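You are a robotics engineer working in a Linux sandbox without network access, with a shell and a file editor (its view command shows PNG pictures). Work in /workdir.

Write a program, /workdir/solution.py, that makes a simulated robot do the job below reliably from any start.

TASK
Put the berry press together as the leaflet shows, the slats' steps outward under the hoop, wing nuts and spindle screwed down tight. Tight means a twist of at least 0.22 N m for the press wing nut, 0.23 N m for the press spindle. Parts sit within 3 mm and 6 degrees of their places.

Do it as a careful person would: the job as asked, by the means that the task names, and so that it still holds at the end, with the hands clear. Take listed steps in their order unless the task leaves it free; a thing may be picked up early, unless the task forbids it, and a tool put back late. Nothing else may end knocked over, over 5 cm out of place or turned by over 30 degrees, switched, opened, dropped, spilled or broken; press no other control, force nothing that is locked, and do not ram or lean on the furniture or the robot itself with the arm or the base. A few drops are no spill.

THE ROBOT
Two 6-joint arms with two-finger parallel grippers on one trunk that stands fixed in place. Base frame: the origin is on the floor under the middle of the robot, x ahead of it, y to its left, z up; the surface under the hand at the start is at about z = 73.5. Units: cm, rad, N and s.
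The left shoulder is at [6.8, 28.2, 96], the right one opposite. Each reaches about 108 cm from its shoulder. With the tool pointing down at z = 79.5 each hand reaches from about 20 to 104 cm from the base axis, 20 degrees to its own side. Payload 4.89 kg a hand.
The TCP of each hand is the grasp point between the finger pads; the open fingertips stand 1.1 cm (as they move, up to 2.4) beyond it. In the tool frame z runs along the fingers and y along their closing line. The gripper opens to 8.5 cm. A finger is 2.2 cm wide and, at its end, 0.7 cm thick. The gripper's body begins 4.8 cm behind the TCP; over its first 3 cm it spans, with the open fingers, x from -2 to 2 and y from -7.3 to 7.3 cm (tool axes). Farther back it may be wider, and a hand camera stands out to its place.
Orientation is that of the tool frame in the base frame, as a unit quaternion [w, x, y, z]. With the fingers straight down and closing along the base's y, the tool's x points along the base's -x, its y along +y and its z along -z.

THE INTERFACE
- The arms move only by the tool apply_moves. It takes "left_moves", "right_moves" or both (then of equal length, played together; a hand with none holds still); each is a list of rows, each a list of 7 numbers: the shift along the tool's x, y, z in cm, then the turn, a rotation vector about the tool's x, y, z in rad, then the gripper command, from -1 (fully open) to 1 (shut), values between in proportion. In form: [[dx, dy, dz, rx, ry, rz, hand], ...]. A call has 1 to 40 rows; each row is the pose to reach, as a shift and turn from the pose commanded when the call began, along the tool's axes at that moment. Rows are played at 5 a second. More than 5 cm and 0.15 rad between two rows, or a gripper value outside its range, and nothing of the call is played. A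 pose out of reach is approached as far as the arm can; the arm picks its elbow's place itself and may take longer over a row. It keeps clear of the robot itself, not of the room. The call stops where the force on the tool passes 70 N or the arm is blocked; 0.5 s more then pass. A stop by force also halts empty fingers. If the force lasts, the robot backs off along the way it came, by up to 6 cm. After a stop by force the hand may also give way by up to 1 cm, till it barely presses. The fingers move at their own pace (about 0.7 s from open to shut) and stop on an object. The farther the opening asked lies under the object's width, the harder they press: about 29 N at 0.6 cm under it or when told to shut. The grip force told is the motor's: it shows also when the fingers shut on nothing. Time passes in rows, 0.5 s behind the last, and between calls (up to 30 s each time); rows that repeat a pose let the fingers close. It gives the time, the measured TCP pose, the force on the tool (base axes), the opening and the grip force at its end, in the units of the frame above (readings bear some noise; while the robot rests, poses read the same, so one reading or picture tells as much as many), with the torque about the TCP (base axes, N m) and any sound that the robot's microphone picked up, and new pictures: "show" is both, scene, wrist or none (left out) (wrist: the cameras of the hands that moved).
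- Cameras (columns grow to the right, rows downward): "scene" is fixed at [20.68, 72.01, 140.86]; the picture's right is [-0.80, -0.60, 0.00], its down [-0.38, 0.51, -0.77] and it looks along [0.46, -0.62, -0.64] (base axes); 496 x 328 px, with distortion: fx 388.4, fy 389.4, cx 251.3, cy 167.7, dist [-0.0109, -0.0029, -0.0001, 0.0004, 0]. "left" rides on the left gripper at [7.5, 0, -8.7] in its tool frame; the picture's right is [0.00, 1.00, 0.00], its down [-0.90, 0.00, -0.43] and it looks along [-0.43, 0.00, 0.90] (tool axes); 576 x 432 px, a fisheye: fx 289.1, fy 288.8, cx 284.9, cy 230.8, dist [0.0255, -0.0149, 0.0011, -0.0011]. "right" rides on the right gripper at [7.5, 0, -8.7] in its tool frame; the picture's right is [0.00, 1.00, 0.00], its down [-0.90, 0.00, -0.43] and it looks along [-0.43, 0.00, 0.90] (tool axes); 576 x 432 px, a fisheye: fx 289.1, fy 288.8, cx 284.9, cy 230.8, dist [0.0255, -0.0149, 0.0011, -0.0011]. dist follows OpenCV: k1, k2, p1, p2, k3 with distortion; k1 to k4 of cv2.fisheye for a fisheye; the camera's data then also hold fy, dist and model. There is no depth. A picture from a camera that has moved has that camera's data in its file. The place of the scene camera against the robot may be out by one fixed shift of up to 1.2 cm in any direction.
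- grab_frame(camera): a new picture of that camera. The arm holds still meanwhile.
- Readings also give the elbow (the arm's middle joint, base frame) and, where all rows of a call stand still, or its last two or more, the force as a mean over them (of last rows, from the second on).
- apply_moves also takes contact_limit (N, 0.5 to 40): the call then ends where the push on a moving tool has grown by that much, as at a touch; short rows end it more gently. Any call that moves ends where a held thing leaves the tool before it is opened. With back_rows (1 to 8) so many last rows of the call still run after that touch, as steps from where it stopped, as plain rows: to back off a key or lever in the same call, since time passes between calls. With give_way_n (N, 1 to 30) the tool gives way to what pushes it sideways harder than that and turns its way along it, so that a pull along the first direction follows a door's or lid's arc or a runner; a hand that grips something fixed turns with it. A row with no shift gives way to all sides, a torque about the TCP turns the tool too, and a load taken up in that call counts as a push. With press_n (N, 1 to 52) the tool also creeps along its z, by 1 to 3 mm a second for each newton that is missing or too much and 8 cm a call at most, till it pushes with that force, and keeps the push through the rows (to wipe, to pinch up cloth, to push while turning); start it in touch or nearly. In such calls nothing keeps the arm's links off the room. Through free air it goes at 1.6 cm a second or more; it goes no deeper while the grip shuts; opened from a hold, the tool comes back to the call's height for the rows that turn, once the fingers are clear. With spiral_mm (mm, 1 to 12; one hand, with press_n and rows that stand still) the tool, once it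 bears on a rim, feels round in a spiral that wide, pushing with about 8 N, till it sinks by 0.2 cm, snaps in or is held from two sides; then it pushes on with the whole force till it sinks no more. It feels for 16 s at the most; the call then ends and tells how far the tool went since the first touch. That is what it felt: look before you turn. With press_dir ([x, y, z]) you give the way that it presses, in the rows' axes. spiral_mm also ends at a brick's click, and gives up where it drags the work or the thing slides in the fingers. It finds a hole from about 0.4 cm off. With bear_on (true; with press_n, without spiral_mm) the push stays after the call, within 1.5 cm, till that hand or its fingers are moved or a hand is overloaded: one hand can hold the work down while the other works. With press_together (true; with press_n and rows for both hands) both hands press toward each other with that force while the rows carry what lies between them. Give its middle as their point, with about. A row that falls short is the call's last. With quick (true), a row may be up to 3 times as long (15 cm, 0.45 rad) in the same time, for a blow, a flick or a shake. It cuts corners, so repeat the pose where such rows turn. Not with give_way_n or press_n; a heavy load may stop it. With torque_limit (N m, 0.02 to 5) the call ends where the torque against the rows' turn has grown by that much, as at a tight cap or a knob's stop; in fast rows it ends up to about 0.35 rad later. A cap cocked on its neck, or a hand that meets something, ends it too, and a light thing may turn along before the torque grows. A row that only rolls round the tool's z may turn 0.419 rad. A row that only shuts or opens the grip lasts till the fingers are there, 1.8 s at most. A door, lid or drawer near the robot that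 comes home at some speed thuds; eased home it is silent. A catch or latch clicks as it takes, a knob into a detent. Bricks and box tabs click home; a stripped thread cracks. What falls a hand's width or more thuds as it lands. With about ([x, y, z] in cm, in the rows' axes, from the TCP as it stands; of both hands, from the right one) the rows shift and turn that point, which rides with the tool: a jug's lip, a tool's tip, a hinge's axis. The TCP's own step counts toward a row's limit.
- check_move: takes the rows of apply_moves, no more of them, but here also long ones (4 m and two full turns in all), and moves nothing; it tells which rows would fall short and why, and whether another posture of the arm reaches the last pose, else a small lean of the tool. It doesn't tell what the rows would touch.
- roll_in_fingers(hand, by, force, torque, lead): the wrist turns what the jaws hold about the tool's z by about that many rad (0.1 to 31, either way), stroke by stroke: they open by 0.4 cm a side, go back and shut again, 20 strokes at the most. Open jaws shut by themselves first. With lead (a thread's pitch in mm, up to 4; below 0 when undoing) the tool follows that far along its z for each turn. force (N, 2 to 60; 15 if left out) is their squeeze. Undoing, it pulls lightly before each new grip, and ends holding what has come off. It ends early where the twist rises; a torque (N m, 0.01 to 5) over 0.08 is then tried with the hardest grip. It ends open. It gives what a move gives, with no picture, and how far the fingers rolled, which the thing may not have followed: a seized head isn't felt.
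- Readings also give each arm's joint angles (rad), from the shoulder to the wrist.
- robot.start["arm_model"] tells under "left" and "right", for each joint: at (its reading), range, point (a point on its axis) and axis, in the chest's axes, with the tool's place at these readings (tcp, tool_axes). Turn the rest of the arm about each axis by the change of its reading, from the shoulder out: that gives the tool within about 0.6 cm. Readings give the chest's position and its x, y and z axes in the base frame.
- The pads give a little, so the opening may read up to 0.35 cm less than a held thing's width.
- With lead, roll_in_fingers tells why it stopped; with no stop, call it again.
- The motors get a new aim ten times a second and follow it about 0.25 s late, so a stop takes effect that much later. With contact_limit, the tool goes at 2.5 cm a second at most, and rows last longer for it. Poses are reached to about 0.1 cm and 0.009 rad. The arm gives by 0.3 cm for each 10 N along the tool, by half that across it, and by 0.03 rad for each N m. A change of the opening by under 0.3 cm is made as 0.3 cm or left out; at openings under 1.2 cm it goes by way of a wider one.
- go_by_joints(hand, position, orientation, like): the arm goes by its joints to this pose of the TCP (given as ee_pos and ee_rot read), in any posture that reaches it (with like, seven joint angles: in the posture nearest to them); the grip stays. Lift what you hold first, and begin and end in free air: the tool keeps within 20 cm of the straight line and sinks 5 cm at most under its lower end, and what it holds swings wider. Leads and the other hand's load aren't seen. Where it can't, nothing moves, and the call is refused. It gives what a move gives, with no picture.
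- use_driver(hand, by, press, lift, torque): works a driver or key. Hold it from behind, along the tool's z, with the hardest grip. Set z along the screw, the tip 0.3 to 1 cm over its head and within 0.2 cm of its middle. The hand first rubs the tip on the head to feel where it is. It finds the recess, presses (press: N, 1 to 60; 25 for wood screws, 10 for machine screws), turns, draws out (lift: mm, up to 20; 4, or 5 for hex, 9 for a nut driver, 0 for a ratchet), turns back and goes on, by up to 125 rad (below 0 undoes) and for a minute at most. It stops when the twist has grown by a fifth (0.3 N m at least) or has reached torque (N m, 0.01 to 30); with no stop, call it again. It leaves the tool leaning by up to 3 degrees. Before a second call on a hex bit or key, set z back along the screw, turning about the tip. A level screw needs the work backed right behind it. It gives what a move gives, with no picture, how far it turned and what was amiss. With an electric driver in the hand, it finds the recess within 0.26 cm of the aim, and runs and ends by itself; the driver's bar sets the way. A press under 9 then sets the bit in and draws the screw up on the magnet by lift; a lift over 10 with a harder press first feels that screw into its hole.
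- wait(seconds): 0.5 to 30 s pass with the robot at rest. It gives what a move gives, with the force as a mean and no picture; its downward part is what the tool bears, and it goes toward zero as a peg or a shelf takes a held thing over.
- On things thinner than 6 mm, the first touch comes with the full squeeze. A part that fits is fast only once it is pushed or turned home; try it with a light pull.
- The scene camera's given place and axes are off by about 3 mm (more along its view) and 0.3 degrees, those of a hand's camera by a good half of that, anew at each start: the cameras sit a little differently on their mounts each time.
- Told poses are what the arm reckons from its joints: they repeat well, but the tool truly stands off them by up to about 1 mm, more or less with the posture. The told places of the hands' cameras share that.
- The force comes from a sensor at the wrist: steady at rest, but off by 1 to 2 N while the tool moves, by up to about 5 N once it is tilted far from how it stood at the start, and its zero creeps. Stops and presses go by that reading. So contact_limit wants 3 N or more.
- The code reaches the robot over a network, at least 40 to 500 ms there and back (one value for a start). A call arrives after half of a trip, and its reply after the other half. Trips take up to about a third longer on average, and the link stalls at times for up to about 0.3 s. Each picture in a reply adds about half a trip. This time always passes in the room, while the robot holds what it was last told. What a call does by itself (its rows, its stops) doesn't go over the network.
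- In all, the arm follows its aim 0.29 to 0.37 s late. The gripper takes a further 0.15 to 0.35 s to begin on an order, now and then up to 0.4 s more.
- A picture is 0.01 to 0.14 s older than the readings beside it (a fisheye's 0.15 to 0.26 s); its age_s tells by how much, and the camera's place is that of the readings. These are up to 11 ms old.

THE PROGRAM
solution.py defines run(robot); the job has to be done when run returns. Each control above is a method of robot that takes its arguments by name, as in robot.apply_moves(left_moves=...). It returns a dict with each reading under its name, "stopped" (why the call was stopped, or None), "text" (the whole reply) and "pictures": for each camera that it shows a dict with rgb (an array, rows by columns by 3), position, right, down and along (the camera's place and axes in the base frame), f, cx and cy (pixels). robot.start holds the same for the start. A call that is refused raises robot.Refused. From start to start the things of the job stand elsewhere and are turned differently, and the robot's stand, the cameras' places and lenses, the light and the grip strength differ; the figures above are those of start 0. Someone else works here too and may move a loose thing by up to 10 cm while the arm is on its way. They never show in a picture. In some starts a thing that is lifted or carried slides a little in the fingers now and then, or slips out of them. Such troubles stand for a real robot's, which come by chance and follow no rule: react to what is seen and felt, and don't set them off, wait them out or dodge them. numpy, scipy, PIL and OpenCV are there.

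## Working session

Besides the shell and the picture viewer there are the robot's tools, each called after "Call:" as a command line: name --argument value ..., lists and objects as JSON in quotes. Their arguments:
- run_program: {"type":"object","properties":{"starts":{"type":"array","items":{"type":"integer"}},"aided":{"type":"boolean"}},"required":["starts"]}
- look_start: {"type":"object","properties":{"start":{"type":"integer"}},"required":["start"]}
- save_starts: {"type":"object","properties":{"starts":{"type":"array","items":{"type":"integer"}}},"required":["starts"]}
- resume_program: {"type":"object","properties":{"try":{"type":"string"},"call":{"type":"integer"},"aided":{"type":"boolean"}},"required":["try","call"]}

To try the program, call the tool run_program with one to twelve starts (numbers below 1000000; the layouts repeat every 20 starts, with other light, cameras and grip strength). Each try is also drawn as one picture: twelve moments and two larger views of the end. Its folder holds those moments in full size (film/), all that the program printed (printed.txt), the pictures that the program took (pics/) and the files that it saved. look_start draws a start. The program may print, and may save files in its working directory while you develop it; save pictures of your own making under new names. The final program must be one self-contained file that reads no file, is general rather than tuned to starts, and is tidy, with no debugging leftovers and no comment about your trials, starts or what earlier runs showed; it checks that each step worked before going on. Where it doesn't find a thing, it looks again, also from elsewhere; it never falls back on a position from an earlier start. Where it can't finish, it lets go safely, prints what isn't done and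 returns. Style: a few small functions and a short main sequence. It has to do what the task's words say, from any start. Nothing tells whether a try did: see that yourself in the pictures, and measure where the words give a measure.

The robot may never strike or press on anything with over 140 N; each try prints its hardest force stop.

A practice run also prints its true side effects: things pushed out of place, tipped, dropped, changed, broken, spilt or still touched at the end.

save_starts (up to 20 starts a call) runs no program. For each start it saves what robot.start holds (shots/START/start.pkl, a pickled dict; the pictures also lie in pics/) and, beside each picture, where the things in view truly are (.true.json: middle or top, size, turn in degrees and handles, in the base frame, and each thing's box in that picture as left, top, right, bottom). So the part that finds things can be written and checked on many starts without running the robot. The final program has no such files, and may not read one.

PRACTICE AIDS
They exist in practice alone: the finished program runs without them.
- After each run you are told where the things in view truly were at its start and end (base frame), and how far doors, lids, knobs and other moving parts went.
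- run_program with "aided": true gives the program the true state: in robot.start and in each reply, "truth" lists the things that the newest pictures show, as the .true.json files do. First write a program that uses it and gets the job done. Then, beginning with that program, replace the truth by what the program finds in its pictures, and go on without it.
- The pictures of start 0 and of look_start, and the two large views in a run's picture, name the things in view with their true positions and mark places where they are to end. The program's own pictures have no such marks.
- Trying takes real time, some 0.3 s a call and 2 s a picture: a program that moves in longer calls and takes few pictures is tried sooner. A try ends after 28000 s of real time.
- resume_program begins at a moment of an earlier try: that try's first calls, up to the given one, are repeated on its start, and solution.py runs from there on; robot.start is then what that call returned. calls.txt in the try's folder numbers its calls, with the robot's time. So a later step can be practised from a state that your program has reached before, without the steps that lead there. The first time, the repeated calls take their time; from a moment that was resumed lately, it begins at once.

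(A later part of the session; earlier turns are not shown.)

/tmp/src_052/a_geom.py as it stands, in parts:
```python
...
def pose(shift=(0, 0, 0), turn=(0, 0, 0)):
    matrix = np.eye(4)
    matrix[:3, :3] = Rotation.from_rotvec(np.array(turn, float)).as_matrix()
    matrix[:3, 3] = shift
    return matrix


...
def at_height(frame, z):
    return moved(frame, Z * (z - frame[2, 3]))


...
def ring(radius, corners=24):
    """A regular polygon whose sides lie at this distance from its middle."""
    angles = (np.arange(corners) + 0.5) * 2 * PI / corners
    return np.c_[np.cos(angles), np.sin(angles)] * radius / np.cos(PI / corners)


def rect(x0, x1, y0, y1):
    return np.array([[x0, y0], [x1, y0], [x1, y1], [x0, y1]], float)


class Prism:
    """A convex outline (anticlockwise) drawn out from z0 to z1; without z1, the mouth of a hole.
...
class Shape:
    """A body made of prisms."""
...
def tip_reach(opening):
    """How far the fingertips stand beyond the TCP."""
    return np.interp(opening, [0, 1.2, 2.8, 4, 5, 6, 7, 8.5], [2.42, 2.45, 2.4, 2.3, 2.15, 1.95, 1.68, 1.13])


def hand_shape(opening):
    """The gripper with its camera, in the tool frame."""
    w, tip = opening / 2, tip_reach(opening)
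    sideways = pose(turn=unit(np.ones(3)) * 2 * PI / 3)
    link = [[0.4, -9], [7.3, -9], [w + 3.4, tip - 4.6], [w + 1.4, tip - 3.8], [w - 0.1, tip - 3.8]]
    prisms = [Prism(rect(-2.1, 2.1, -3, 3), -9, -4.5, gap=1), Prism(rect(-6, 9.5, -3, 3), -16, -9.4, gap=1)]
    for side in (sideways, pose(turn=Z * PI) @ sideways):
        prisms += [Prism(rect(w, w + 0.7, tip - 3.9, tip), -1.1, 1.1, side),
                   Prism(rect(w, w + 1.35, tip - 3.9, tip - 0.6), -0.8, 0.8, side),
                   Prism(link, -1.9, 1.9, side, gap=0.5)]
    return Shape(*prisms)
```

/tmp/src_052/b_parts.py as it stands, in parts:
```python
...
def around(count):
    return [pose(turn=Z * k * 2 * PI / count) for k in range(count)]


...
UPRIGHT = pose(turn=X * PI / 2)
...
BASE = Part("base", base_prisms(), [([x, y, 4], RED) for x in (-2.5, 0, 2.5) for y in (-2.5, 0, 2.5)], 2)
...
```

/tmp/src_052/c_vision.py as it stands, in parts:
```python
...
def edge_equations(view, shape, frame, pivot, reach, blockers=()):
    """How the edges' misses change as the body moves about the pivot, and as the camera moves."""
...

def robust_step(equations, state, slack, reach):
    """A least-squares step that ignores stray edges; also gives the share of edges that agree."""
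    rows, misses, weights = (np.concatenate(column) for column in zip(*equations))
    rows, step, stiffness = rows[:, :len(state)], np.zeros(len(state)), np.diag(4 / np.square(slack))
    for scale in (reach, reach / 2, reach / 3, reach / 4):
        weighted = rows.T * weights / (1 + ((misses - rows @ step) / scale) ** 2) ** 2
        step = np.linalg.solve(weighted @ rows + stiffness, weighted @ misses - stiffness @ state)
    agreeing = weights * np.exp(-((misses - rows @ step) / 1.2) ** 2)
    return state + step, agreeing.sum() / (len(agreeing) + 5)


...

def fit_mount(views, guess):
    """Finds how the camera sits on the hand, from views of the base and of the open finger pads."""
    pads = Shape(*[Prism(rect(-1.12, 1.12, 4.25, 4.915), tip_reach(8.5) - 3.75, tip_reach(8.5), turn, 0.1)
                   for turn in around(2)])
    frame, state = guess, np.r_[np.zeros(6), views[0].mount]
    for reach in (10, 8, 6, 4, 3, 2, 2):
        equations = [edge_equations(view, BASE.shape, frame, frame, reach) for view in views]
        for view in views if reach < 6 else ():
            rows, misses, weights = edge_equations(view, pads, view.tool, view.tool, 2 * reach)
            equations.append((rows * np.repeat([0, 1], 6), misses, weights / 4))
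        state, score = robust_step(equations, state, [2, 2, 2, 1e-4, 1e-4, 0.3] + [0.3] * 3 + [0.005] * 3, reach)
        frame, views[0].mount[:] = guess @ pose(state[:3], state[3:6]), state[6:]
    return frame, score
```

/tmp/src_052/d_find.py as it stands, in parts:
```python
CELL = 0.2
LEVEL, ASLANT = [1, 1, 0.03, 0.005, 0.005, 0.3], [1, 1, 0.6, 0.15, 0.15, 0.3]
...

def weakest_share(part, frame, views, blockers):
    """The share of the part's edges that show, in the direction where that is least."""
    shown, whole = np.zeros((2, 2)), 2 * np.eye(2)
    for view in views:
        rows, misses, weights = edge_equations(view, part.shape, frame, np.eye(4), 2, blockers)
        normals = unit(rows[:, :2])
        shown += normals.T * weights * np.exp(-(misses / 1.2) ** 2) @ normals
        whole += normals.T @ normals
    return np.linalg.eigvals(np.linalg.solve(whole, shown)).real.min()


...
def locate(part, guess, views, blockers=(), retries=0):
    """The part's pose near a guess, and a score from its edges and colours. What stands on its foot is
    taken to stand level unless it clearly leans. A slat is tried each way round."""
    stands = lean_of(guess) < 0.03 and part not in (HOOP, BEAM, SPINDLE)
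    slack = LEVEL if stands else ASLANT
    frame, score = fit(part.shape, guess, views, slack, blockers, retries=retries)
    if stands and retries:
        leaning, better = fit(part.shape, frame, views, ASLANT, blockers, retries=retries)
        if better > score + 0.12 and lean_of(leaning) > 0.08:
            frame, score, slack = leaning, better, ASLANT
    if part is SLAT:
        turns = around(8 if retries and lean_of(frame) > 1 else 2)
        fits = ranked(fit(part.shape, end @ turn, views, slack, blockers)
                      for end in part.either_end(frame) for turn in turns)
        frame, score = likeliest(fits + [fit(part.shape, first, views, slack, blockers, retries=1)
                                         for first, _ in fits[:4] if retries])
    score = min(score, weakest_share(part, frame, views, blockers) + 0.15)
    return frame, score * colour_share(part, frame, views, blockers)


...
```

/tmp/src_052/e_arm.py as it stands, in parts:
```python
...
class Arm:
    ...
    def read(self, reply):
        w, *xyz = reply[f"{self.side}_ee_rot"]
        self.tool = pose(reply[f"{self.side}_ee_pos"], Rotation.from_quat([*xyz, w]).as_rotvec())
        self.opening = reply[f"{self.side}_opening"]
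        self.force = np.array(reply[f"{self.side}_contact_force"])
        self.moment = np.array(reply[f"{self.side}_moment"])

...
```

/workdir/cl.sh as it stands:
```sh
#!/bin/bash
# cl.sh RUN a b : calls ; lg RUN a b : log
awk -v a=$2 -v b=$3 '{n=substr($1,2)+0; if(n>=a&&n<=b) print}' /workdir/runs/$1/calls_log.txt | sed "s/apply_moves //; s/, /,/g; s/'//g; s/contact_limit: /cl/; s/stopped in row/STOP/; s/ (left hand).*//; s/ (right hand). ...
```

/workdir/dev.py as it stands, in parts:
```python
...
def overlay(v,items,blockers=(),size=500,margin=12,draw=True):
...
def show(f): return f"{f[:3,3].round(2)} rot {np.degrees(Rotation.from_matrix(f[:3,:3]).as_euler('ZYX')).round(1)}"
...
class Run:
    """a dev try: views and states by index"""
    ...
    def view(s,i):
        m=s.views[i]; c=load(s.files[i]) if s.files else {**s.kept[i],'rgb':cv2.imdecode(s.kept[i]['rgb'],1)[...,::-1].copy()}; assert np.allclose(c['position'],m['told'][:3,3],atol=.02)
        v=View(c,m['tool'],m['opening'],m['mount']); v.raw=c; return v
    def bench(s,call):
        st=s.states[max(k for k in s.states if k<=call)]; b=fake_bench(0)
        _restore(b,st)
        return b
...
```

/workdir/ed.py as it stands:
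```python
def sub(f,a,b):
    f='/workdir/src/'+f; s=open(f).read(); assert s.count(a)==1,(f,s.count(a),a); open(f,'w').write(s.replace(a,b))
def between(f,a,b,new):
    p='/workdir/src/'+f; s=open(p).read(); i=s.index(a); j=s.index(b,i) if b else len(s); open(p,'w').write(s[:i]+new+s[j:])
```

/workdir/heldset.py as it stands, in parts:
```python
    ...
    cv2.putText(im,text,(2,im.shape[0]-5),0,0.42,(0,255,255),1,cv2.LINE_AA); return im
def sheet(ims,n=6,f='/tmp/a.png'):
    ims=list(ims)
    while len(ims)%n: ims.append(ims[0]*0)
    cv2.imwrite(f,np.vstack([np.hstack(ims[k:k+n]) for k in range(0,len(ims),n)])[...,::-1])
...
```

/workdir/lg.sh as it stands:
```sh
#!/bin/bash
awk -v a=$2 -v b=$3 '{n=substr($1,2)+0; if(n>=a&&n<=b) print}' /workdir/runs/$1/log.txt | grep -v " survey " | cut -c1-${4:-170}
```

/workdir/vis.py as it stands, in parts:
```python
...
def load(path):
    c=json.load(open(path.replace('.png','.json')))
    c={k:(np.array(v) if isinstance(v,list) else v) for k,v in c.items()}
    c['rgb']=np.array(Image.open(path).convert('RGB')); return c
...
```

```bash
cd /workdir && for d in runs/052_* runs/046_*; do echo -n "$(basename $d) "; grep calibrated $d/log.txt | sed 's/.*calibrated //; s/r\[[^]]*\]//' | tr '\n' ' '; echo; done | cut -c1-200; cat runs/052_start38/pics/$(ls runs/052_start38/pics | grep left | grep json | head -1) | tr -d ' \n' | cut -c1-700
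```

```text
052_start37 left [-0. -0.1 0.15]d[-0.1 -0. 0.] [62.55 -3.6 74.26] 0.63 right [0.22 -0.01 -0.07]d[-0.1 0.1 0.1] [62.48 -3.58 74.23] 0.63 
052_start38 left [-0.07 0.09 0.13]d[0.2 0.1 0.1] [73.2 6.45 75.04] 0.61 right [0.22 0.15 0.2]d[-0.2 0. -0.1] [73.15 6.41 74.24] 0.61 
052_start39 left [0.2 -0.15 0.01]d[0.2 0.1 0.] [72.26 -9.84 74.26] 0.62 right [0.14 0.23 0.32]d[0. 0.1 -0.] [72.3 -9.8 74.28] 0.62 
052_start40 left [0. -0.1 0.27]d[-0.1 0.2 0.2] [67.49 6.47 74.33] 0.61 right [0.17 -0. 0.05]d[-0.1 0.1 0.1] [67.51 6.46 74.31] 0.63 
052_start41 left [-0.2 -0.04 0.17]d[-0.1 0.1 0.1] [67.5 6.5 74.71] 0.62 right [0.4 0.07 0.14]d[-0.2 0.2 0.] [67.49 6.5 74.26] 0.61 
052_start42 left [-0.09 0.03 0.49]d[-0. 0. -0.] [62.99 5.68 74.22] 0.62 right [0.23 0.02 -0.08]d[0.1 0.1 0.] [63.07 5.56 74.3] 0.62 
052_start43 left [0. -0.03 -0.1]d[-0. 0.1 0.1] [72.5 6.46 74.21] 0.63 right [0.07 -0.01 0.18]d[-0.1 0.1 0.1] [72.54 6.47 74.31] 0.63 
052_start44 left [0.17 0.03 -0.18]d[-0. -0.2 -0.1] [62.51 -8.58 74.27] 0.63 right [0.06 0.25 0.16]d[-0.1 -0.2 -0.1] [62.45 -8.56 74.29] 0.61 
052_start45 left [-0.1 0.03 0.01]d[-0.1 0.1 0.1] [72.42 5.32 74.35] 0.64 right [0.17 0.34 0.14]d[-0. 0.1 0.] [72.45 5.38 74.35] 0.64 
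052_start46 left [-0.03 -0.36 0.09]d[0.1 0.1 0.] [58.02 8.86 74.22] 0.62 right [-0.02 -0.09 -0.38]d[0.1 -0. 0.] [58.04 8.87 74.29] 0.62 
052_start47 left [-0.06 0.21 0.52]d[0.2 0.2 0.1] [72.48 -3.45 74.24] 0.57 right [0.17 0.21 0.03]d[0.1 0. -0.] [72.49 -3.5 74.19] 0.60 
052_start48 left [-0.23 0.07 0.06]d[0.1 0.1 0.1] [77.42 1.37 74.2] 0.61 right [0.25 0.2 0.33]d[-0.1 0.1 0.] [77.44 1.39 74.25] 0.63 
046_start24 left [0.05 -0.04 0.15]d[-0. 0.2 0.1] [62.55 -8.53 74.29] 0.62 right [0.14 0.01 -0.06]d[-0. 0.2 0.1] [62.54 -8.54 74.29] 0.61 
046_start25 left [-0.26 0.06 0.12]d[-0.1 0.2 0.1] [72.49 5.33 74.13] 0.60 right [0.16 0. -0.09]d[0.1 0. -0.] [72.48 5.35 74.23] 0.62 
046_start27 left [-0.06 -0.01 -0.27]d[-0. 0. 0.] [72.5 -3.5 74.3] 0.63 right [0.03 -0.07 -0.27]d[0. 0.2 0.1] [72.49 -3.56 74.3] 0.59 
046_start28 left [-0.06 -0.14 0.02]d[-0. 0. 0.] [77.51 1.54 74.32] 0.62 right [0.23 -0.01 -0.]d[-0.1 0. -0.1] [77.53 1.47 74.29] 0.61 
046_start29 left [-0.03 -0.02 0.17]d[0.1 0.1 0.1] [57.84 -7.79 74.21] 0.60 right [0.17 0.03 -0.1]d[-0. 0.1 0.] [57.83 -7.74 74.15] 0.61 
046_start30 left [-0.05 0.1 0.31]d[-0. 0. 0.] [72.82 5.85 74.28] 0.61 right [0.21 0.05 -0.13]d[-0. 0.1 0.1] [72.86 5.92 74.31] 0.62 
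046_start31 left [0.01 -0.13 0.1]d[-0.1 0.2 0.1] [72.49 -3.52 74.25] 0.63 right [0.26 -0.04 -0.3]d[-0.2 0.1 0.] [72.53 -3.56 74.33] 0.61 
046_start32 left [-0.08 0.09 0.18]d[0.1 0. 0.] [57.54 1.44 74.19] 0.63 right [0.28 0.16 0.05]d[0. 0.2 0.] [57.47 1.5 74.12] 0.58 
046_start33 left [-0.12 0.11 0.29]d[-0.1 0.1 0.] [67.58 -8.48 74.35] 0.64 right [0.22 0.15 -0.09]d[-0.1 0. 0.] [67.48 -8.48 74.26] 0.59 
046_start34 left [-0.07 0.04 -0.01]d[0. 0.1 0.1] [77.51 11.51 74.26] 0.63 right [0.02 -0.08 0.24]d[0.1 0.1 0.] [77.53 11.49 74.25] 0.63 
046_start35 left [0.01 -0.1 0.42]d[0. 0.1 -0.] [58.68 4.44 74.28] 0.61 right [0.24 0.02 -0.17]d[0.1 0.2 0.1] [58.66 4.46 74.26] 0.62 
046_start36 left [0.1 0.02 0.31]d[0.2 0.2 0.1] [62.49 6.42 74.29] 0.62 right [0.08 -0.01 -0.24]d[0. -0.1 -0.] [62.52 6.42 74.32] 0.63 
{"position":[57.29,43.54,118.73],"right":[0.0018,1.0,-0.0003],"down":[0.9023,-0.0015,0.4312],"along":[0.4312,-0.001,-0.9023],"f":289.1,"cx":284.9,"cy":230.8,"fy":288.8,"dist":[0.0255,-0.0149,0.0011,-0.0011],"model":"fisheye","age_s":0.183}
```

```bash
cd /workdir && cat > /tmp/t.py <<'E'
exec(open('dev.py').read())
pads = Shape(*[Prism(rect(-1.12, 1.12, 4.25, 4.915), tip_reach(8.5) - 3.75, tip_reach(8.5), turn, 0.1) for turn in around(2)])
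ims=[]
for name,first in (('052_start38',2),('052_start41',2),('052_start42',2),('052_start38',6)):
    R=Run('runs/'+name); views=[R.view(i) for i in range(first,first+4)]
    b=R.bench(30); m0=views[0].mount.copy()
    ims.append(overlay(views[0],[(pads,views[0].tool)],size=640)[200:440])
    up=views[0].told[2,:3]
    for dz in (-0.6,0,0.4,0.8,1.2):
        views[0].mount[:]=m0; views[0].mount[:3]-=up*dz
        fr,sc=fit_mount(views,at_height(b.base,74.3))
        eq=[edge_equations(v,pads,v.tool,v.tool,2) for v in views]
        s=np.mean([np.mean(w*np.exp(-(m/1.2)**2)) for _,m,w in eq])
        print(name,first,dz,views[0].mount[:3],show(fr),round(sc,3),round(s,3))
cv2.imwrite('/tmp/a.png',np.vstack([np.hstack(ims[:2]),np.hstack(ims[2:])])[...,::-1])
E
python3 - < /tmp/t.py
```

```text
052_start38 2 -0.6 [-0.063  0.089  0.132] [73.2   6.44 75.04] rot [-0.2 -0.   0. ] 0.615 0.43
052_start38 2 0 [-0.063  0.09   0.132] [73.2   6.44 75.04] rot [-0.2 -0.   0. ] 0.615 0.431
052_start38 2 0.4 [-0.063  0.089  0.133] [73.2   6.44 75.04] rot [-0.2 -0.   0. ] 0.615 0.43
052_start38 2 0.8 [-0.063  0.089  0.133] [73.2   6.44 75.04] rot [-0.2 -0.   0. ] 0.615 0.43
052_start38 2 1.2 [-0.064  0.089  0.133] [73.2   6.44 75.04] rot [-0.2 -0.   0. ] 0.616 0.43
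052_start41 2 -0.6 [-0.198 -0.183  0.483] [67.5   6.49 74.37] rot [-0.1 -0.   0. ] 0.628 0.561
052_start41 2 0 [-0.2   -0.194  0.507] [67.5   6.49 74.34] rot [-0.1 -0.   0. ] 0.629 0.577
052_start41 2 0.4 [-0.195 -0.172  0.458] [67.5   6.49 74.39] rot [-0.1 -0.   0. ] 0.627 0.539
052_start41 2 0.8 [-0.2   -0.198  0.515] [67.5   6.49 74.33] rot [-0.1 -0.   0. ] 0.63 0.582
052_start41 2 1.2 [-0.2   -0.194  0.506] [67.5   6.49 74.34] rot [-0.1 -0.   0. ] 0.629 0.577
052_start42 2 -0.6 [-0.085  0.047  0.489] [62.99  5.65 74.23] rot [-0.7 -0.   0. ] 0.631 0.535
052_start42 2 0 [-0.084  0.047  0.489] [62.99  5.65 74.23] rot [-0.7 -0.   0. ] 0.631 0.532
052_start42 2 0.4 [-0.085  0.047  0.489] [62.99  5.65 74.23] rot [-0.7 -0.   0. ] 0.631 0.534
052_start42 2 0.8 [-0.085  0.046  0.49 ] [62.99  5.65 74.23] rot [-0.7 -0.   0. ] 0.631 0.535
052_start42 2 1.2 [-0.085  0.046  0.49 ] [62.99  5.65 74.23] rot [-0.7 -0.   0. ] 0.631 0.536
052_start38 6 -0.6 [0.219 0.185 0.208] [73.14  6.4  74.24] rot [-0.3 -0.  -0. ] 0.605 0.528
052_start38 6 0 [0.219 0.184 0.208] [73.14  6.4  74.24] rot [-0.2 -0.   0. ] 0.606 0.526
052_start38 6 0.4 [0.219 0.184 0.207] [73.14  6.4  74.24] rot [-0.2 -0.   0. ] 0.606 0.529
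052_start38 6 0.8 [0.219 0.185 0.208] [73.14  6.4  74.24] rot [-0.3 -0.  -0. ] 0.605 0.526
052_start38 6 1.2 [0.219 0.184 0.208] [73.14  6.4  74.24] rot [-0.2 -0.   0. ] 0.606 0.527
```

View /tmp/a.png

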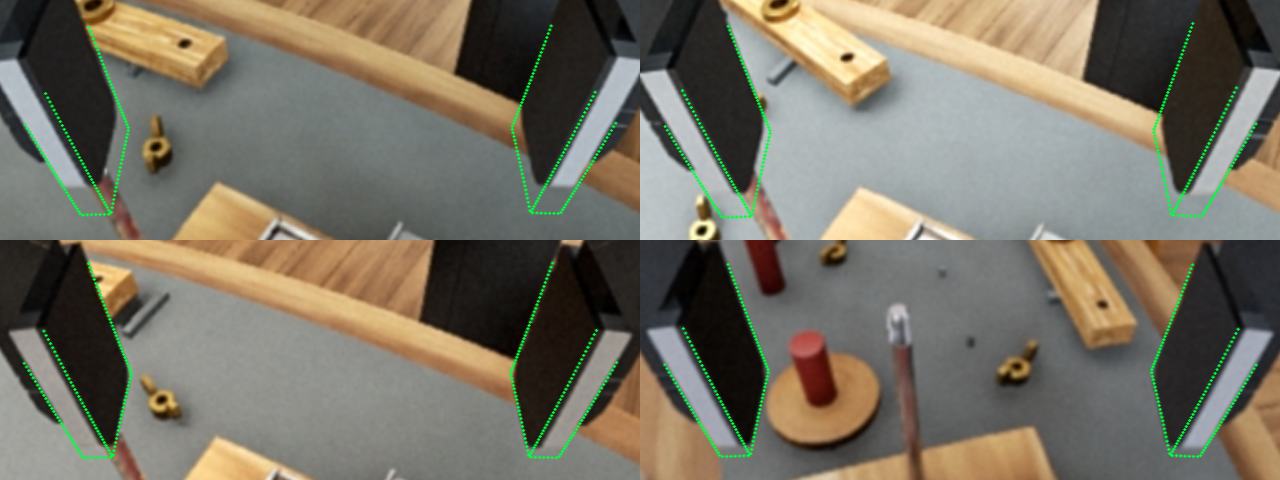

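```bash
cd /workdir && cat > /tmp/e.py <<'E'
exec(open('/workdir/ed.py').read())
between('c_vision.py','def fit_mount(views, guess):','CELL = 0.2','''PADS = Shape(*[Prism(rect(-1.12, 1.12, 4.25, 4.915), tip_reach(8.5) - 3.75, tip_reach(8.5), turn, 0.1)
               for turn in around(2)])


def fit_mount(views, guess):
    """Finds how the camera sits on the hand, from views of the base and of the open finger pads. The base
    alone does not tell the camera's height, so that is searched for. Gives the base's pose and a score."""
    def apply(state):
        views[0].mount[:] = state[6:]
        return guess @ pose(state[:3], state[3:6])

    def pads_share(state):
        apply(state)
        return np.mean([weakest_share(PADS, view.tool, [view]) for view in views])

    state, upward = np.zeros(12), np.r_[Z, 0 * Z, views[0].told[2, :3], 0 * Z]
    for reach in (10, 8, 6, 4, 3, 2, 2):
        if reach == 3:
            state = max((state + rise * upward for rise in np.arange(-1.6, 1.6, 0.08)), key=pads_share)
        frame = apply(state)
        equations = [edge_equations(view, BASE.shape, frame, frame, reach) for view in views]
        for view in views if reach <= 3 else ():
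            rows, misses, weights = edge_equations(view, PADS, view.tool, view.tool, reach)
            equations.append((rows * np.repeat([0, 1], 6), misses, weights / 4))
        state, score = robust_step(equations, state, [2, 2, 2, 1e-4, 1e-4, 0.3] + [0.5] * 3 + [0.005] * 3, reach)
    return apply(state), min(score, pads_share(state) + 0.2)


''')
sub('d_find.py','''def weakest_share(part, frame, views, blockers):
    """The share of the part's edges that show, in the direction where that is least."""''','''def weakest_share(shape, frame, views, blockers=()):
    """The share of the body's edges that show, in the direction where that is least."""''')
sub('d_find.py','edge_equations(view, part.shape, frame, np.eye(4), 2, blockers)','edge_equations(view, shape, frame, np.eye(4), 2, blockers)')
sub('d_find.py','weakest_share(part, frame, views, blockers) + 0.15','weakest_share(part.shape, frame, views, blockers) + 0.15')
E
cat ed.py; grep -n "CELL = 0.2\|def weakest_share" src/*.py
```

```text
def sub(f,a,b):
    f='/workdir/src/'+f; s=open(f).read(); assert s.count(a)==1,(f,s.count(a),a); open(f,'w').write(s.replace(a,b))
def between(f,a,b,new):
    p='/workdir/src/'+f; s=open(p).read(); i=s.index(a); j=s.index(b,i) if b else len(s); open(p,'w').write(s[:i]+new+s[j:])
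src/d_find.py:1:CELL = 0.2
src/d_find.py:82:def weakest_share(part, frame, views, blockers):
```

```bash
cd /workdir && sed -i "s/'def fit_mount(views, guess):','CELL = 0.2'/'def fit_mount(views, guess):',None/" /tmp/e.py && python3 /tmp/e.py && cat > /tmp/t.py <<'E'
exec(open('dev.py').read())
np.set_printoptions(precision=2)
out=[]
for d in sorted(glob.glob('runs/052_*')+glob.glob('runs/046_*')):
    R=Run(d); b=R.bench(30); line=d[5:]
    for first in (2,6):
        views=[R.view(i) for i in range(first,first+4)]
        m0=views[0].mount.copy(); views[0].mount[:]=0
        fr,sc=fit_mount(views,locate(BASE,at_height(b.base,74.4),views,retries=0)[0])
        m=views[0].mount.copy(); prof=[]
        for r in np.arange(-1.2,1.21,0.1):
            views[0].mount[:3]=m[:3]+r*views[0].told[2,:3]; prof.append(np.mean([weakest_share(PADS,v.tool,[v]) for v in views]))
        prof=np.array(prof)
        line+=f" | {m[:3]} dm{m[:3]-m0[:3]} z{fr[2,3]:.2f} s{sc:.2f} p{prof[12]:.2f}/{max(prof[:9].max(),prof[16:].max()):.2f}"
        out.append(fr[2,3])
    print(line)
print(np.mean(out),np.std(out))
E
python3 - < /tmp/t.py
```

```text
046_start24 | [ 0.06 -0.23  0.46] dm[ 0.01 -0.18  0.3 ] z73.95 s0.62 p0.47/0.46 | [ 0.14  0.01 -0.05] dm[ 0. -0.  0.] z74.28 s0.61 p0.43/0.41
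046_start25 | [-0.28 -0.1   0.46] dm[-0.02 -0.16  0.34] z73.76 s0.58 p0.38/0.34 | [ 0.16  0.01 -0.11] dm[ 0.01  0.   -0.02] z74.25 s0.56 p0.36/0.36
046_start27 | [-0.05 -0.05 -0.28] dm[ 0.01 -0.04 -0.01] z74.31 s0.63 p0.59/0.59 | [ 0.03 -0.23 -0.01] dm[ 0.   -0.16  0.26] z74.00 s0.62 p0.52/0.50
046_start28 | [-0.06 -0.16  0.01] dm[-0.   -0.02 -0.  ] z74.32 s0.63 p0.53/0.50 | [ 0.23 -0.02 -0.  ] dm[ 0.01 -0.01 -0.  ] z74.30 s0.62 p0.47/0.45
046_start29 | [-0.03 -0.21  0.49] dm[-0.   -0.19  0.31] z73.86 s0.52 p0.32/0.30 | [ 0.18  0.01 -0.09] dm[ 0.01 -0.02  0.01] z74.14 s0.61 p0.41/0.39
046_start30 | [-0.06  0.05  0.31] dm[-0.01 -0.05 -0.  ] z74.28 s0.64 p0.51/0.49 | [ 0.22  0.05 -0.13] dm[ 0.  0. -0.] z74.32 s0.63 p0.50/0.50
046_start31 | [ 0.01 -0.16  0.1 ] dm[ 0.   -0.03  0.01] z74.24 s0.64 p0.59/0.57 | [ 0.27 -0.06 -0.28] dm[ 0.01 -0.02  0.03] z74.29 s0.62 p0.45/0.45
046_start32 | [-0.08 -0.06  0.48] dm[-0.01 -0.15  0.29] z73.87 s0.63 p0.43/0.40 | [ 0.28 -0.01  0.33] dm[ 0.01 -0.17  0.29] z73.80 s0.54 p0.34/0.31
046_start33 | [-0.13  0.08  0.31] dm[-0.01 -0.03  0.02] z74.33 s0.65 p0.51/0.49 | [ 0.22  0.09 -0.11] dm[-0.   -0.06 -0.02] z74.26 s0.60 p0.41/0.38
046_start34 | [-0.07  0.02 -0.02] dm[ 0.   -0.02 -0.  ] z74.26 s0.63 p0.43/0.44 | [ 0.03 -0.1   0.24] dm[ 0.01 -0.02  0.  ] z74.25 s0.63 p0.48/0.46
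046_start35 | [ 0.02 -0.14  0.43] dm[ 0.01 -0.04  0.01] z74.27 s0.62 p0.43/0.41 | [ 0.24 -0.11  0.1 ] dm[ 0.   -0.13  0.27] z73.96 s0.63 p0.46/0.43
046_start36 | [ 0.1  -0.01  0.32] dm[ 0.   -0.04  0.01] z74.28 s0.62 p0.45/0.44 | [ 0.08 -0.17  0.08] dm[ 0.   -0.17  0.32] z73.97 s0.62 p0.49/0.47
052_start37 | [ 0.01 -0.26  0.41] dm[ 0.01 -0.15  0.25] z73.98 s0.60 p0.40/0.39 | [ 0.22 -0.02 -0.08] dm[-0.   -0.01 -0.01] z74.24 s0.62 p0.42/0.42
052_start38 | [-0.09 -0.2   0.71] dm[-0.02 -0.29  0.57] z74.40 s0.63 p0.54/0.51 | [0.22 0.12 0.2 ] dm[ 0.   -0.03 -0.  ] z74.23 s0.62 p0.48/0.46
052_start39 | [ 0.21 -0.18  0.01] dm[ 0.   -0.03 -0.  ] z74.26 s0.63 p0.49/0.50 | [0.14 0.21 0.32] dm[-0.   -0.02 -0.  ] z74.30 s0.64 p0.48/0.47
052_start40 | [ 0.01 -0.12  0.28] dm[ 0.   -0.02  0.01] z74.31 s0.62 p0.49/0.48 | [ 0.17 -0.05  0.1 ] dm[-0.   -0.05  0.05] z74.26 s0.63 p0.48/0.44
052_start41 | [-0.22 -0.23  0.54] dm[-0.02 -0.19  0.37] z74.30 s0.64 p0.48/0.46 | [ 0.41 -0.11  0.44] dm[ 0.01 -0.18  0.31] z73.93 s0.63 p0.51/0.50
052_start42 | [-0.08 -0.15  0.8 ] dm[ 0.01 -0.18  0.32] z73.88 s0.63 p0.48/0.48 | [ 0.24 -0.15  0.26] dm[ 0.01 -0.16  0.34] z73.94 s0.55 p0.35/0.34
052_start43 | [ 0.01 -0.19  0.21] dm[ 0.01 -0.16  0.31] z73.87 s0.63 p0.43/0.42 | [ 0.07 -0.02  0.19] dm[ 0.   -0.02  0.01] z74.30 s0.64 p0.47/0.47
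052_start44 | [ 0.18  0.   -0.19] dm[ 0.01 -0.03 -0.01] z74.28 s0.63 p0.46/0.47 | [0.07 0.25 0.17] dm[ 0. -0.  0.] z74.29 s0.62 p0.45/0.44
052_start45 | [-0.1   0.03  0.01] dm[ 0. -0. -0.] z74.36 s0.65 p0.50/0.49 | [0.17 0.31 0.13] dm[-0.   -0.03 -0.01] z74.35 s0.65 p0.49/0.48
052_start46 | [-0.02 -0.39  0.09] dm[ 0.01 -0.03 -0.  ] z74.23 s0.63 p0.53/0.52 | [-0.04 -0.13 -0.41] dm[-0.01 -0.04 -0.03] z74.31 s0.63 p0.49/0.49
052_start47 | [-0.05  0.12  0.53] dm[ 0.02 -0.09  0.01] z74.25 s0.52 p0.32/0.32 | [0.19 0.19 0.04] dm[ 0.01 -0.02  0.01] z74.19 s0.58 p0.38/0.38
052_start48 | [-0.23  0.07  0.06] dm[-0.   -0.01 -0.  ] z74.21 s0.57 p0.37/0.36 | [0.24 0.17 0.32] dm[-0.01 -0.04 -0.01] z74.27 s0.63 p0.50/0.48
74.17685140793975 0.17415735199406038
```

```bash
cd /workdir && cat > /tmp/t.py <<'E'
exec(open('dev.py').read())
ims=[]
for name,side in (('052_start43','left'),('052_start38','left'),('052_start39','right')):
    R=Run('runs/'+name)
    vs=[R.view(i) for i,m in enumerate(R.views) if m['side']==side and m['opening']>8.4][:14]
    v=vs[2]; raw=np.array([x.raw['rgb'] for x in vs]).astype(np.float32)
    one=Shape(Prism(rect(-1.12, 1.12, 4.25, 4.915), tip_reach(8.5) - 3.75, tip_reach(8.5), np.eye(4), 0.1))
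    v.rgb=np.mean(raw,0); a=overlay(v,[(one,v.tool)],size=420,margin=16)
    v.rgb=raw[1]; b=overlay(v,[(one,v.tool)],size=420,margin=16,draw=False)
    ims.append(np.vstack([a,b]))
cv2.imwrite('/tmp/a.png',np.hstack(ims)[...,::-1])
E
python3 - < /tmp/t.py
```

```text
(no output)
```

View /tmp/a.png

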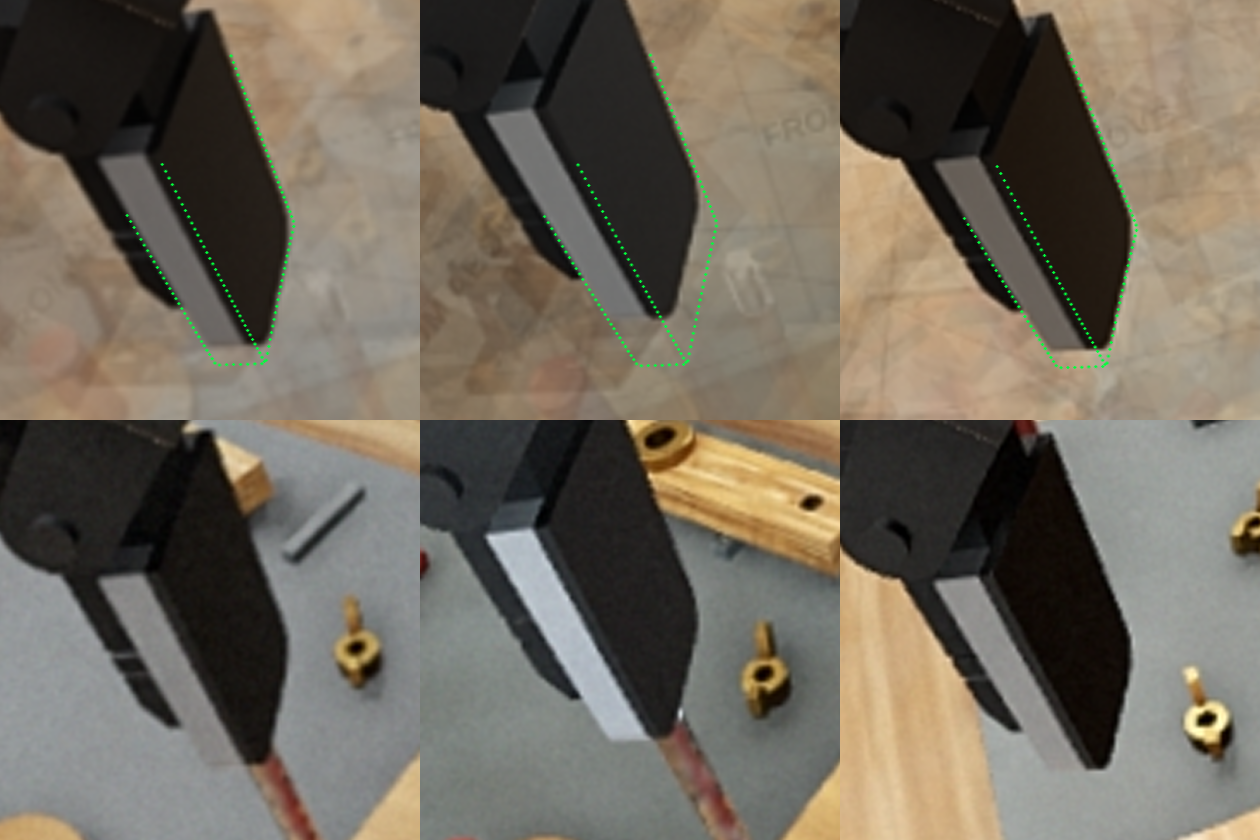

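```bash
cd /workdir && cat > /tmp/e.py <<'E'
exec(open('/workdir/ed.py').read())
between('c_vision.py','PADS = Shape(','def fit_mount','''PAD = ring(0.47, 16) + np.sign(ring(1, 16)) * [0.65, 1.4] + [0, tip_reach(8.5) - 1.87]
PADS = Shape(*[Prism(PAD, 4.25, 4.95, turn @ UPRIGHT, 0.1) for turn in around(2)])


''')
sub('c_vision.py','''        apply(state)
        return np.mean([weakest_share(PADS, view.tool, [view]) for view in views])
''','''        apply(state)
        rows, misses, weights = stacked(edge_equations(view, PADS, view.tool, view.tool, 2) for view in views)
        return np.average(weights * np.exp(-misses ** 2), weights=rows[:, 2] ** 2)
''')
sub('c_vision.py','''    rows, misses, weights = (np.concatenate(column) for column in zip(*equations))
''','''    rows, misses, weights = stacked(equations)
''')
sub('c_vision.py','''def robust_step(''','''def stacked(equations):
    return [np.concatenate(column) for column in zip(*equations)]


def robust_step(''')
sub('d_find.py','''def weakest_share(shape, frame, views, blockers=()):
    """The share of the body's''','''def weakest_share(part, frame, views, blockers):
    """The share of the part's''')
sub('d_find.py','edge_equations(view, shape, frame, np.eye(4), 2, blockers)','edge_equations(view, part.shape, frame, np.eye(4), 2, blockers)')
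sub('d_find.py','weakest_share(part.shape, frame, views, blockers) + 0.15','weakest_share(part, frame, views, blockers) + 0.15')
E
python3 /tmp/e.py && cat > /tmp/cal.py <<'E'
exec(open('dev.py').read())
np.set_printoptions(precision=2)
out=[]
def ps(views):
    rows, misses, weights = stacked(edge_equations(view, PADS, view.tool, view.tool, 2) for view in views)
    return np.average(weights * np.exp(-misses ** 2), weights=rows[:, 2] ** 2)
for d in sorted(glob.glob('runs/052_*')+glob.glob('runs/046_*')):
    R=Run(d); b=R.bench(30); line=d[-2:]
    for first in (2,6):
        views=[R.view(i) for i in range(first,first+4)]
        m0=views[0].mount.copy(); views[0].mount[:]=0
        fr,sc=fit_mount(views,locate(BASE,at_height(b.base,74.4),views,retries=0)[0])
        m=views[0].mount.copy(); prof=[]
        for r in np.arange(-1.2,1.21,0.1):
            views[0].mount[:3]=m[:3]+r*views[0].told[2,:3]; prof.append(ps(views))
        prof=np.array(prof)
        line+=f" | dm{m[2]-m0[2]:.2f} z{fr[2,3]:.2f} s{sc:.2f} p{prof[12]:.2f}/{max(prof[:10].max(),prof[15:].max()):.2f}"
        out.append(fr[2,3])
    print(line)
print(np.mean(out),np.std(out))
E
python3 - < /tmp/cal.py
```

```text
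Traceback (most recent call last):
  File "<stdin>", line 12, in <module>
  File "/workdir/src/c_vision.py", line 160, in fit_mount
    state = max((state + rise * upward for rise in np.arange(-1.6, 1.6, 0.08)), key=pads_share)
  File "/workdir/src/c_vision.py", line 155, in pads_share
    return np.average(weights * np.exp(-misses ** 2), weights=rows[:, 2] ** 2)
           ~~~~~~~~~~^^^^^^^^^^^^^^^^^^^^^^^^^^^^^^^^^^^^^^^^^^^^^^^^^^^^^^^^^
ZeroDivisionError: Weights sum to zero, can't be normalized
```

```bash
cd /workdir && python3 - <<'E'
exec(open('/workdir/ed.py').read())
sub('a_geom.py','Prism(rect(-6, 9.5, -3, 3), -16, -9.4, gap=1)','Prism(rect(-6, 9.5, -3, 3), -16, -11, gap=1)')
E
python3 - < /tmp/cal.py
```

```text
24 | dm0.01 z74.28 s0.63 p0.69/0.14 | dm-0.04 z74.33 s0.63 p0.56/0.16
25 | dm0.02 z74.12 s0.61 p0.58/0.16 | dm-0.02 z74.26 s0.63 p0.53/0.12
27 | dm-0.01 z74.31 s0.64 p0.76/0.15 | dm-0.02 z74.31 s0.63 p0.73/0.15
28 | dm-0.01 z74.33 s0.64 p0.72/0.18 | dm0.00 z74.29 s0.63 p0.72/0.16
29 | dm0.04 z74.17 s0.61 p0.49/0.11 | dm-0.01 z74.17 s0.62 p0.60/0.11
30 | dm0.00 z74.28 s0.65 p0.66/0.18 | dm-0.00 z74.32 s0.64 p0.62/0.13
31 | dm0.01 z74.23 s0.65 p0.71/0.22 | dm-0.02 z74.35 s0.63 p0.65/0.15
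32 | dm-0.00 z74.19 s0.65 p0.60/0.11 | dm0.02 z74.10 s0.59 p0.51/0.11
33 | dm0.01 z74.34 s0.66 p0.70/0.15 | dm-0.02 z74.26 s0.62 p0.64/0.16
34 | dm0.01 z74.25 s0.64 p0.75/0.13 | dm0.01 z74.24 s0.64 p0.69/0.17
35 | dm0.01 z74.26 s0.63 p0.67/0.18 | dm-0.02 z74.27 s0.65 p0.70/0.10
36 | dm0.01 z74.27 s0.64 p0.62/0.16 | dm-0.00 z74.33 s0.64 p0.71/0.12
37 | dm0.01 z74.25 s0.65 p0.62/0.17 | dm-0.01 z74.24 s0.63 p0.64/0.12
38 | dm0.59 z74.39 s0.64 p0.61/0.18 | dm-0.01 z74.24 s0.63 p0.74/0.16
39 | dm0.00 z74.26 s0.64 p0.71/0.15 | dm0.01 z74.29 s0.65 p0.72/0.21
40 | dm0.02 z74.31 s0.63 p0.61/0.18 | dm-0.00 z74.31 s0.65 p0.57/0.15
41 | dm0.38 z74.29 s0.65 p0.69/0.23 | dm-0.00 z74.27 s0.64 p0.73/0.19
42 | dm0.02 z74.21 s0.65 p0.57/0.22 | dm-0.01 z74.32 s0.63 p0.55/0.15
43 | dm-0.00 z74.22 s0.65 p0.64/0.16 | dm0.00 z74.31 s0.65 p0.70/0.15
44 | dm-0.01 z74.28 s0.64 p0.72/0.12 | dm0.00 z74.29 s0.63 p0.68/0.12
45 | dm0.01 z74.35 s0.66 p0.65/0.20 | dm-0.01 z74.35 s0.66 p0.77/0.13
46 | dm0.00 z74.23 s0.64 p0.76/0.16 | dm-0.04 z74.31 s0.65 p0.63/0.11
47 | dm0.01 z74.24 s0.58 p0.61/0.14 | dm0.01 z74.19 s0.61 p0.63/0.14
48 | dm-0.00 z74.21 s0.63 p0.58/0.13 | dm-0.00 z74.26 s0.64 p0.71/0.16
74.2679389850665 0.05891896904072691
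```

```bash
cd /workdir && grep -n "survey spindle\|at spindle" runs/052_start43/log.txt | head -8 | cut -c1-150; ./lg.sh 052_start43 628 815 170 | grep -v " base \["; python3 - <<'E'
import pickle
V=pickle.load(open('/workdir/runs/052_start43/dbg.pkl','rb'))['views']; last=None
for i,v in enumerate(V):
    for t in v['truth'] or []:
        if 'spindle' in t['name'] and t['centre']!=last: last=t['centre']; print(i,v['call'],t)
E
```

```text
9:c40 v18 survey spindle [0.75, 0.19]
12:c40 v18 survey spindle's cup [0.79, 0.29, 0.0]
101:c170 v60 survey spindle [0.77, 0.24]
106:c170 v60 survey spindle's cup [0.81, 0.35, 0.32]
376:c657 v148 survey spindle []
378:c657 v148 survey spindle's cup [0.73, 0.36, 0.28]
382:c682 v157 survey spindle []
384:c682 v157 survey spindle's cup [0.76, 0.41, 0.29]
c628 v136 lowered [0.05 0.06 2.]d[0.3 -0.1 0.3] [-1.5 0.8 3.8] [0.25 -0.09 0.1]
c630 v136 PLAN spindle -0.10 True left [0. 0. 8.84]r[0. 0. 180.] 1.60
c636 v139 sight spindle left [72.73 6.55 86.67]r[179.7 -0.7 -2.] [0.2 0.06 -0.14]d[2. 0.7 -0.3] 0.07
c636 v139 TROUBLE the spindle is not where it was
c642 v142 placed 8 hoop [0.02 -0.05 -0.15] 0.73 0.52 0.93
c657 v148 strays spindle [0.28, 0.0]
c657 v148 TROUBLE no spindle was found
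c666 v151 placed 8 hoop [0.01 -0.06 -0.16] 0.63 0.54 0.93
c682 v157 strays spindle [0.31, 0.29, 0.29, 0.28, 0.25, 0.0]
c682 v157 TROUBLE no spindle was found
c691 v160 placed 8 hoop [-0.01 -0.06 -0.14] 0.47 0.54 0.93
c707 v166 strays spindle [0.3, 0.0]
c707 v166 TROUBLE no spindle was found
c716 v169 placed 8 hoop [0. -0.06 -0.19] 0.41 0.55 0.92
c733 v175 strays spindle [0.46, 0.28, 0.2, 0.0, 0.0, 0.0]
c733 v175 at spindle [8.13 -5.02 -0.33]r[143.1 -14.9 10.8] 0.46
c733 v175 PLAN spindle 19.23 False right [0.39 -1.51 5.82]r[-75.7 51.6 180.] 2.50
c737 v177 sight spindle right [80.48 1.44 74.12]r[-36.4 16.6 -11.3] [-0.14 0.01 0.15]d[0.6 1.6 0.7] 0.00
c737 v177 TROUBLE the spindle is not where it was
c746 v180 placed 8 hoop [-0.01 -0.06 -0.17] 0.61 0.53 0.93
c762 v186 strays spindle [0.23, 0.0]
c762 v186 TROUBLE no spindle was found
c771 v189 placed 8 hoop [-0.01 -0.04 -0.14] 0.83 0.51 0.91
c786 v195 strays spindle [0.3, 0.28, 0.21, 0.2, 0.13, 0.0]
c786 v195 TROUBLE no spindle was found
c795 v198 placed 8 hoop [0. -0.07 -0.19] 0.37 0.55 0.92
c812 v204 strays spindle [0.0, 0.0]
c812 v204 TROUBLE no spindle was found
c814 v204 END real 5557.10 cpu 1245.66
```

View /workdir/runs/052_start43/film.png

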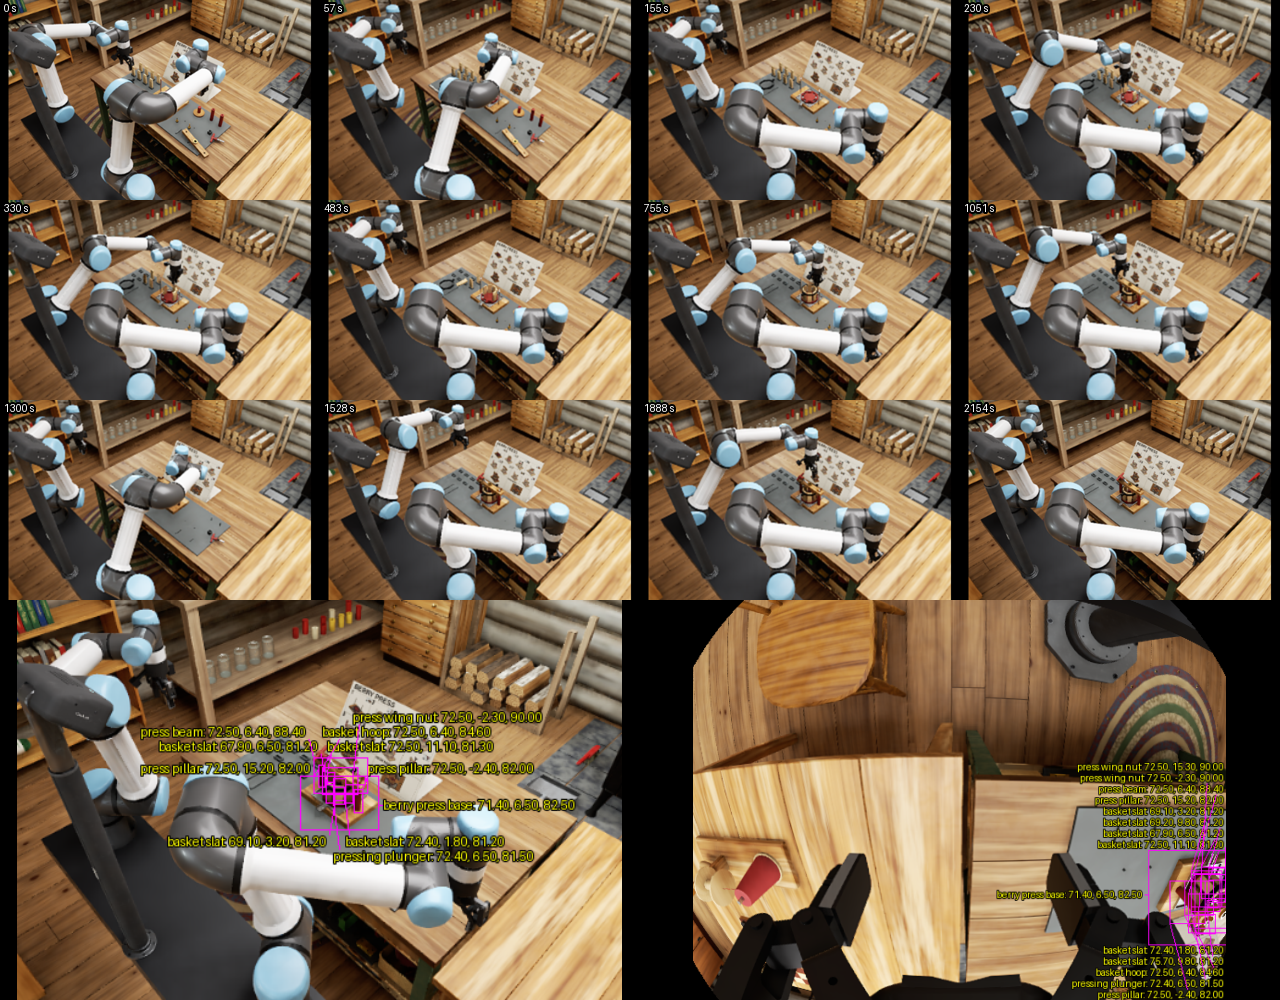

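```bash
cd /workdir && ./lg.sh 052_start43 598 630 170; ./cl.sh 052_start43 620 631; cat > /tmp/t.py <<'E'
exec(open('dev.py').read())
R=Run('runs/052_start43')
ims=[np.ascontiguousarray(R.view(i).raw['rgb'][::-1,::-1][20:400,78:498]) for i in (135,136,137,140,141,142)]
cv2.imwrite('/tmp/a.png',np.vstack([np.hstack(ims[:3]),np.hstack(ims[3:])])[...,::-1])
E
python3 - < /tmp/t.py
```

```text
c598 v134 lowered [0.03 -0.02 2.84]d[-0.1 -0. -0.2] [-0.8 0.6 3.6] [0.23 -0.12 0.13]
c600 v134 lowered [0.02 0.06 2.84]d[0. -0. -0.] [-1. 0.5 3.4] [0.27 -0.1 0.12]
c602 v135 held spindle [-0.06 0.03 0.02]d[-0.1 -0.2 -0.] 0.72 2.60
c602 v135 base [-0. 0.17 -0.]d[-0. -0. -0.] 0.43
c602 v135 miss [0.04 0.12 -1.58]d[-0.2 -0.1 0.1] lag [-0.02 0.03 -0.05]d[0. -0. -0.]
c604 v136 held spindle [0. 0. -0.03]d[-0.2 -0.1 -0.1] 0.71 2.60
c604 v136 base [-0.05 0.34 -0.]d[0. -0. -0.1] 0.62
c604 v136 miss [-0.02 0.3 -0.05]d[-0.3 -0.3 0.1] lag [-0.01 -0.01 0.03]d[0.2 0.1 -0.1]
c606 v136 lowered [-0.03 -0.01 2.82]d[-0.2 -0. -0.2] [-1. 0.7 3.5] [0.24 -0.13 0.14]
c608 v136 lowered [0.05 -0.05 2.8]d[-0.2 -0.1 0.4] [-0.8 0.5 3.6] [0.27 -0.08 0.08]
c610 v136 lowered [-0.07 0.12 2.67]d[0.2 0.4 -0.1] [-0.8 1. 1.9] [0.29 -0.06 0.06]
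c612 v136 lowered [0.02 -0.08 2.8]d[-0.2 -0. -0.2] [-1. 0.7 3.5] [0.25 -0.1 0.12]
c614 v136 lowered [0.07 0.02 2.81]d[0.3 -0.3 0.2] [-1. 1. 3.3] [0.22 -0.1 0.12]
c616 v136 lowered [-0.05 -0.02 2.82]d[-0.2 0. 0.3] [-1. 0.6 3.3] [0.22 -0.09 0.12]
c618 v136 lowered [-0.03 0.03 2.8]d[-0.2 0.1 -0.3] [-0.9 0.6 3.2] [0.27 -0.12 0.12]
c620 v136 lowered [0.02 0.05 2.81]d[0.5 0.1 -0.3] [-0.9 0.4 3.2] [0.24 -0.11 0.11]
c622 v136 lowered [0.05 0.01 2.82]d[-0.3 -0.1 0.3] [-1. 0.3 3.5] [0.28 -0.09 0.09]
c624 v136 lowered [-0.03 0.02 2.8]d[-0.2 -0. -0.2] [-0.8 0.7 3.4] [0.28 -0.09 0.12]
c626 v136 lowered [0.05 0.09 2.19]d[0.5 0. 0.1] [-0.9 1. 2.1] [0.31 -0.07 0.08]
c627 v136 lowered [0.05 0.04 2.]d[0.3 -0.1 0.3] [-0.5 0.4 3.4] [0.25 -0.1 0.11]
c628 v136 lowered [0.05 0.06 2.]d[0.3 -0.1 0.3] [-1.5 0.8 3.8] [0.25 -0.09 0.1]
c630 v136 PLAN spindle -0.10 True left [0. 0. 8.84]r[0. 0. 180.] 1.60
c620 t1463.3 left n10 {cl4} p[72.79,9.01,95.7] q1.639 f[-0.9,0.4,3.2] m[0.24,-0.11,0.11] o2.6 g22.9 STOP 8
c621 t1464.2 left n1 {} p[72.95,9.34,96.19] q1.642 f[-1.5,0.4,1.3] m[0.3,-0.13,0.16] o2.6 g23.0 
c622 t1466.4 left n10 {cl4} p[72.98,9.33,95.68] q1.642 f[-1.0,0.3,3.5] m[0.28,-0.09,0.09] o2.6 g22.6 STOP 8
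c623 t1467.3 left n1 {} p[72.89,9.69,96.18] q1.62 f[-1.3,0.3,1.6] m[0.3,-0.11,0.11] o2.6 g23.3 
c624 t1469.6 left n10 {cl4} p[72.92,9.67,95.67] q1.621 f[-0.8,0.7,3.4] m[0.28,-0.09,0.12] o2.6 g23.3 STOP 8
c625 t1470.5 left n1 {} p[72.75,9.92,96.15] q1.63 f[-0.7,0.4,1.6] m[0.31,-0.05,0.03] o2.6 g22.3 
c626 t1473.2 left n10 {cl4} p[72.8,9.95,95.08] q1.628 f[-0.9,1.0,2.1] m[0.31,-0.07,0.08] o2.6 g22.9 
c627 t1474.3 left n15 {cl3} p[72.78,9.91,94.88] q1.628 f[-0.5,0.4,3.4] m[0.25,-0.1,0.11] o2.6 g22.6 STOP 3
c628 t1475.5 left n15 {cl4} p[72.78,9.93,94.88] q1.628 f[-1.5,0.8,3.8] m[0.25,-0.09,0.1] o2.6 g22.3 STOP 3
c629 t1477.2 left n3 {} p[72.78,9.95,94.88] q1.627 f[-1.2,0.5,2.7] m[0.27,-0.09,0.11] o3.52 g0.1 
c630 t1478.9 left n5 {} p[72.54,13.5,97.71] q1.539 f[-0.9,0.2,2.5] m[0.29,-0.09,0.07] o3.52 g0.1 
c631 t1486.0 left n28 {} p[72.51,6.53,101.97] q-1.19 f[0.7,-0.1,0.5] m[0.02,0.12,-0.03] o8.51 g0.0 
```

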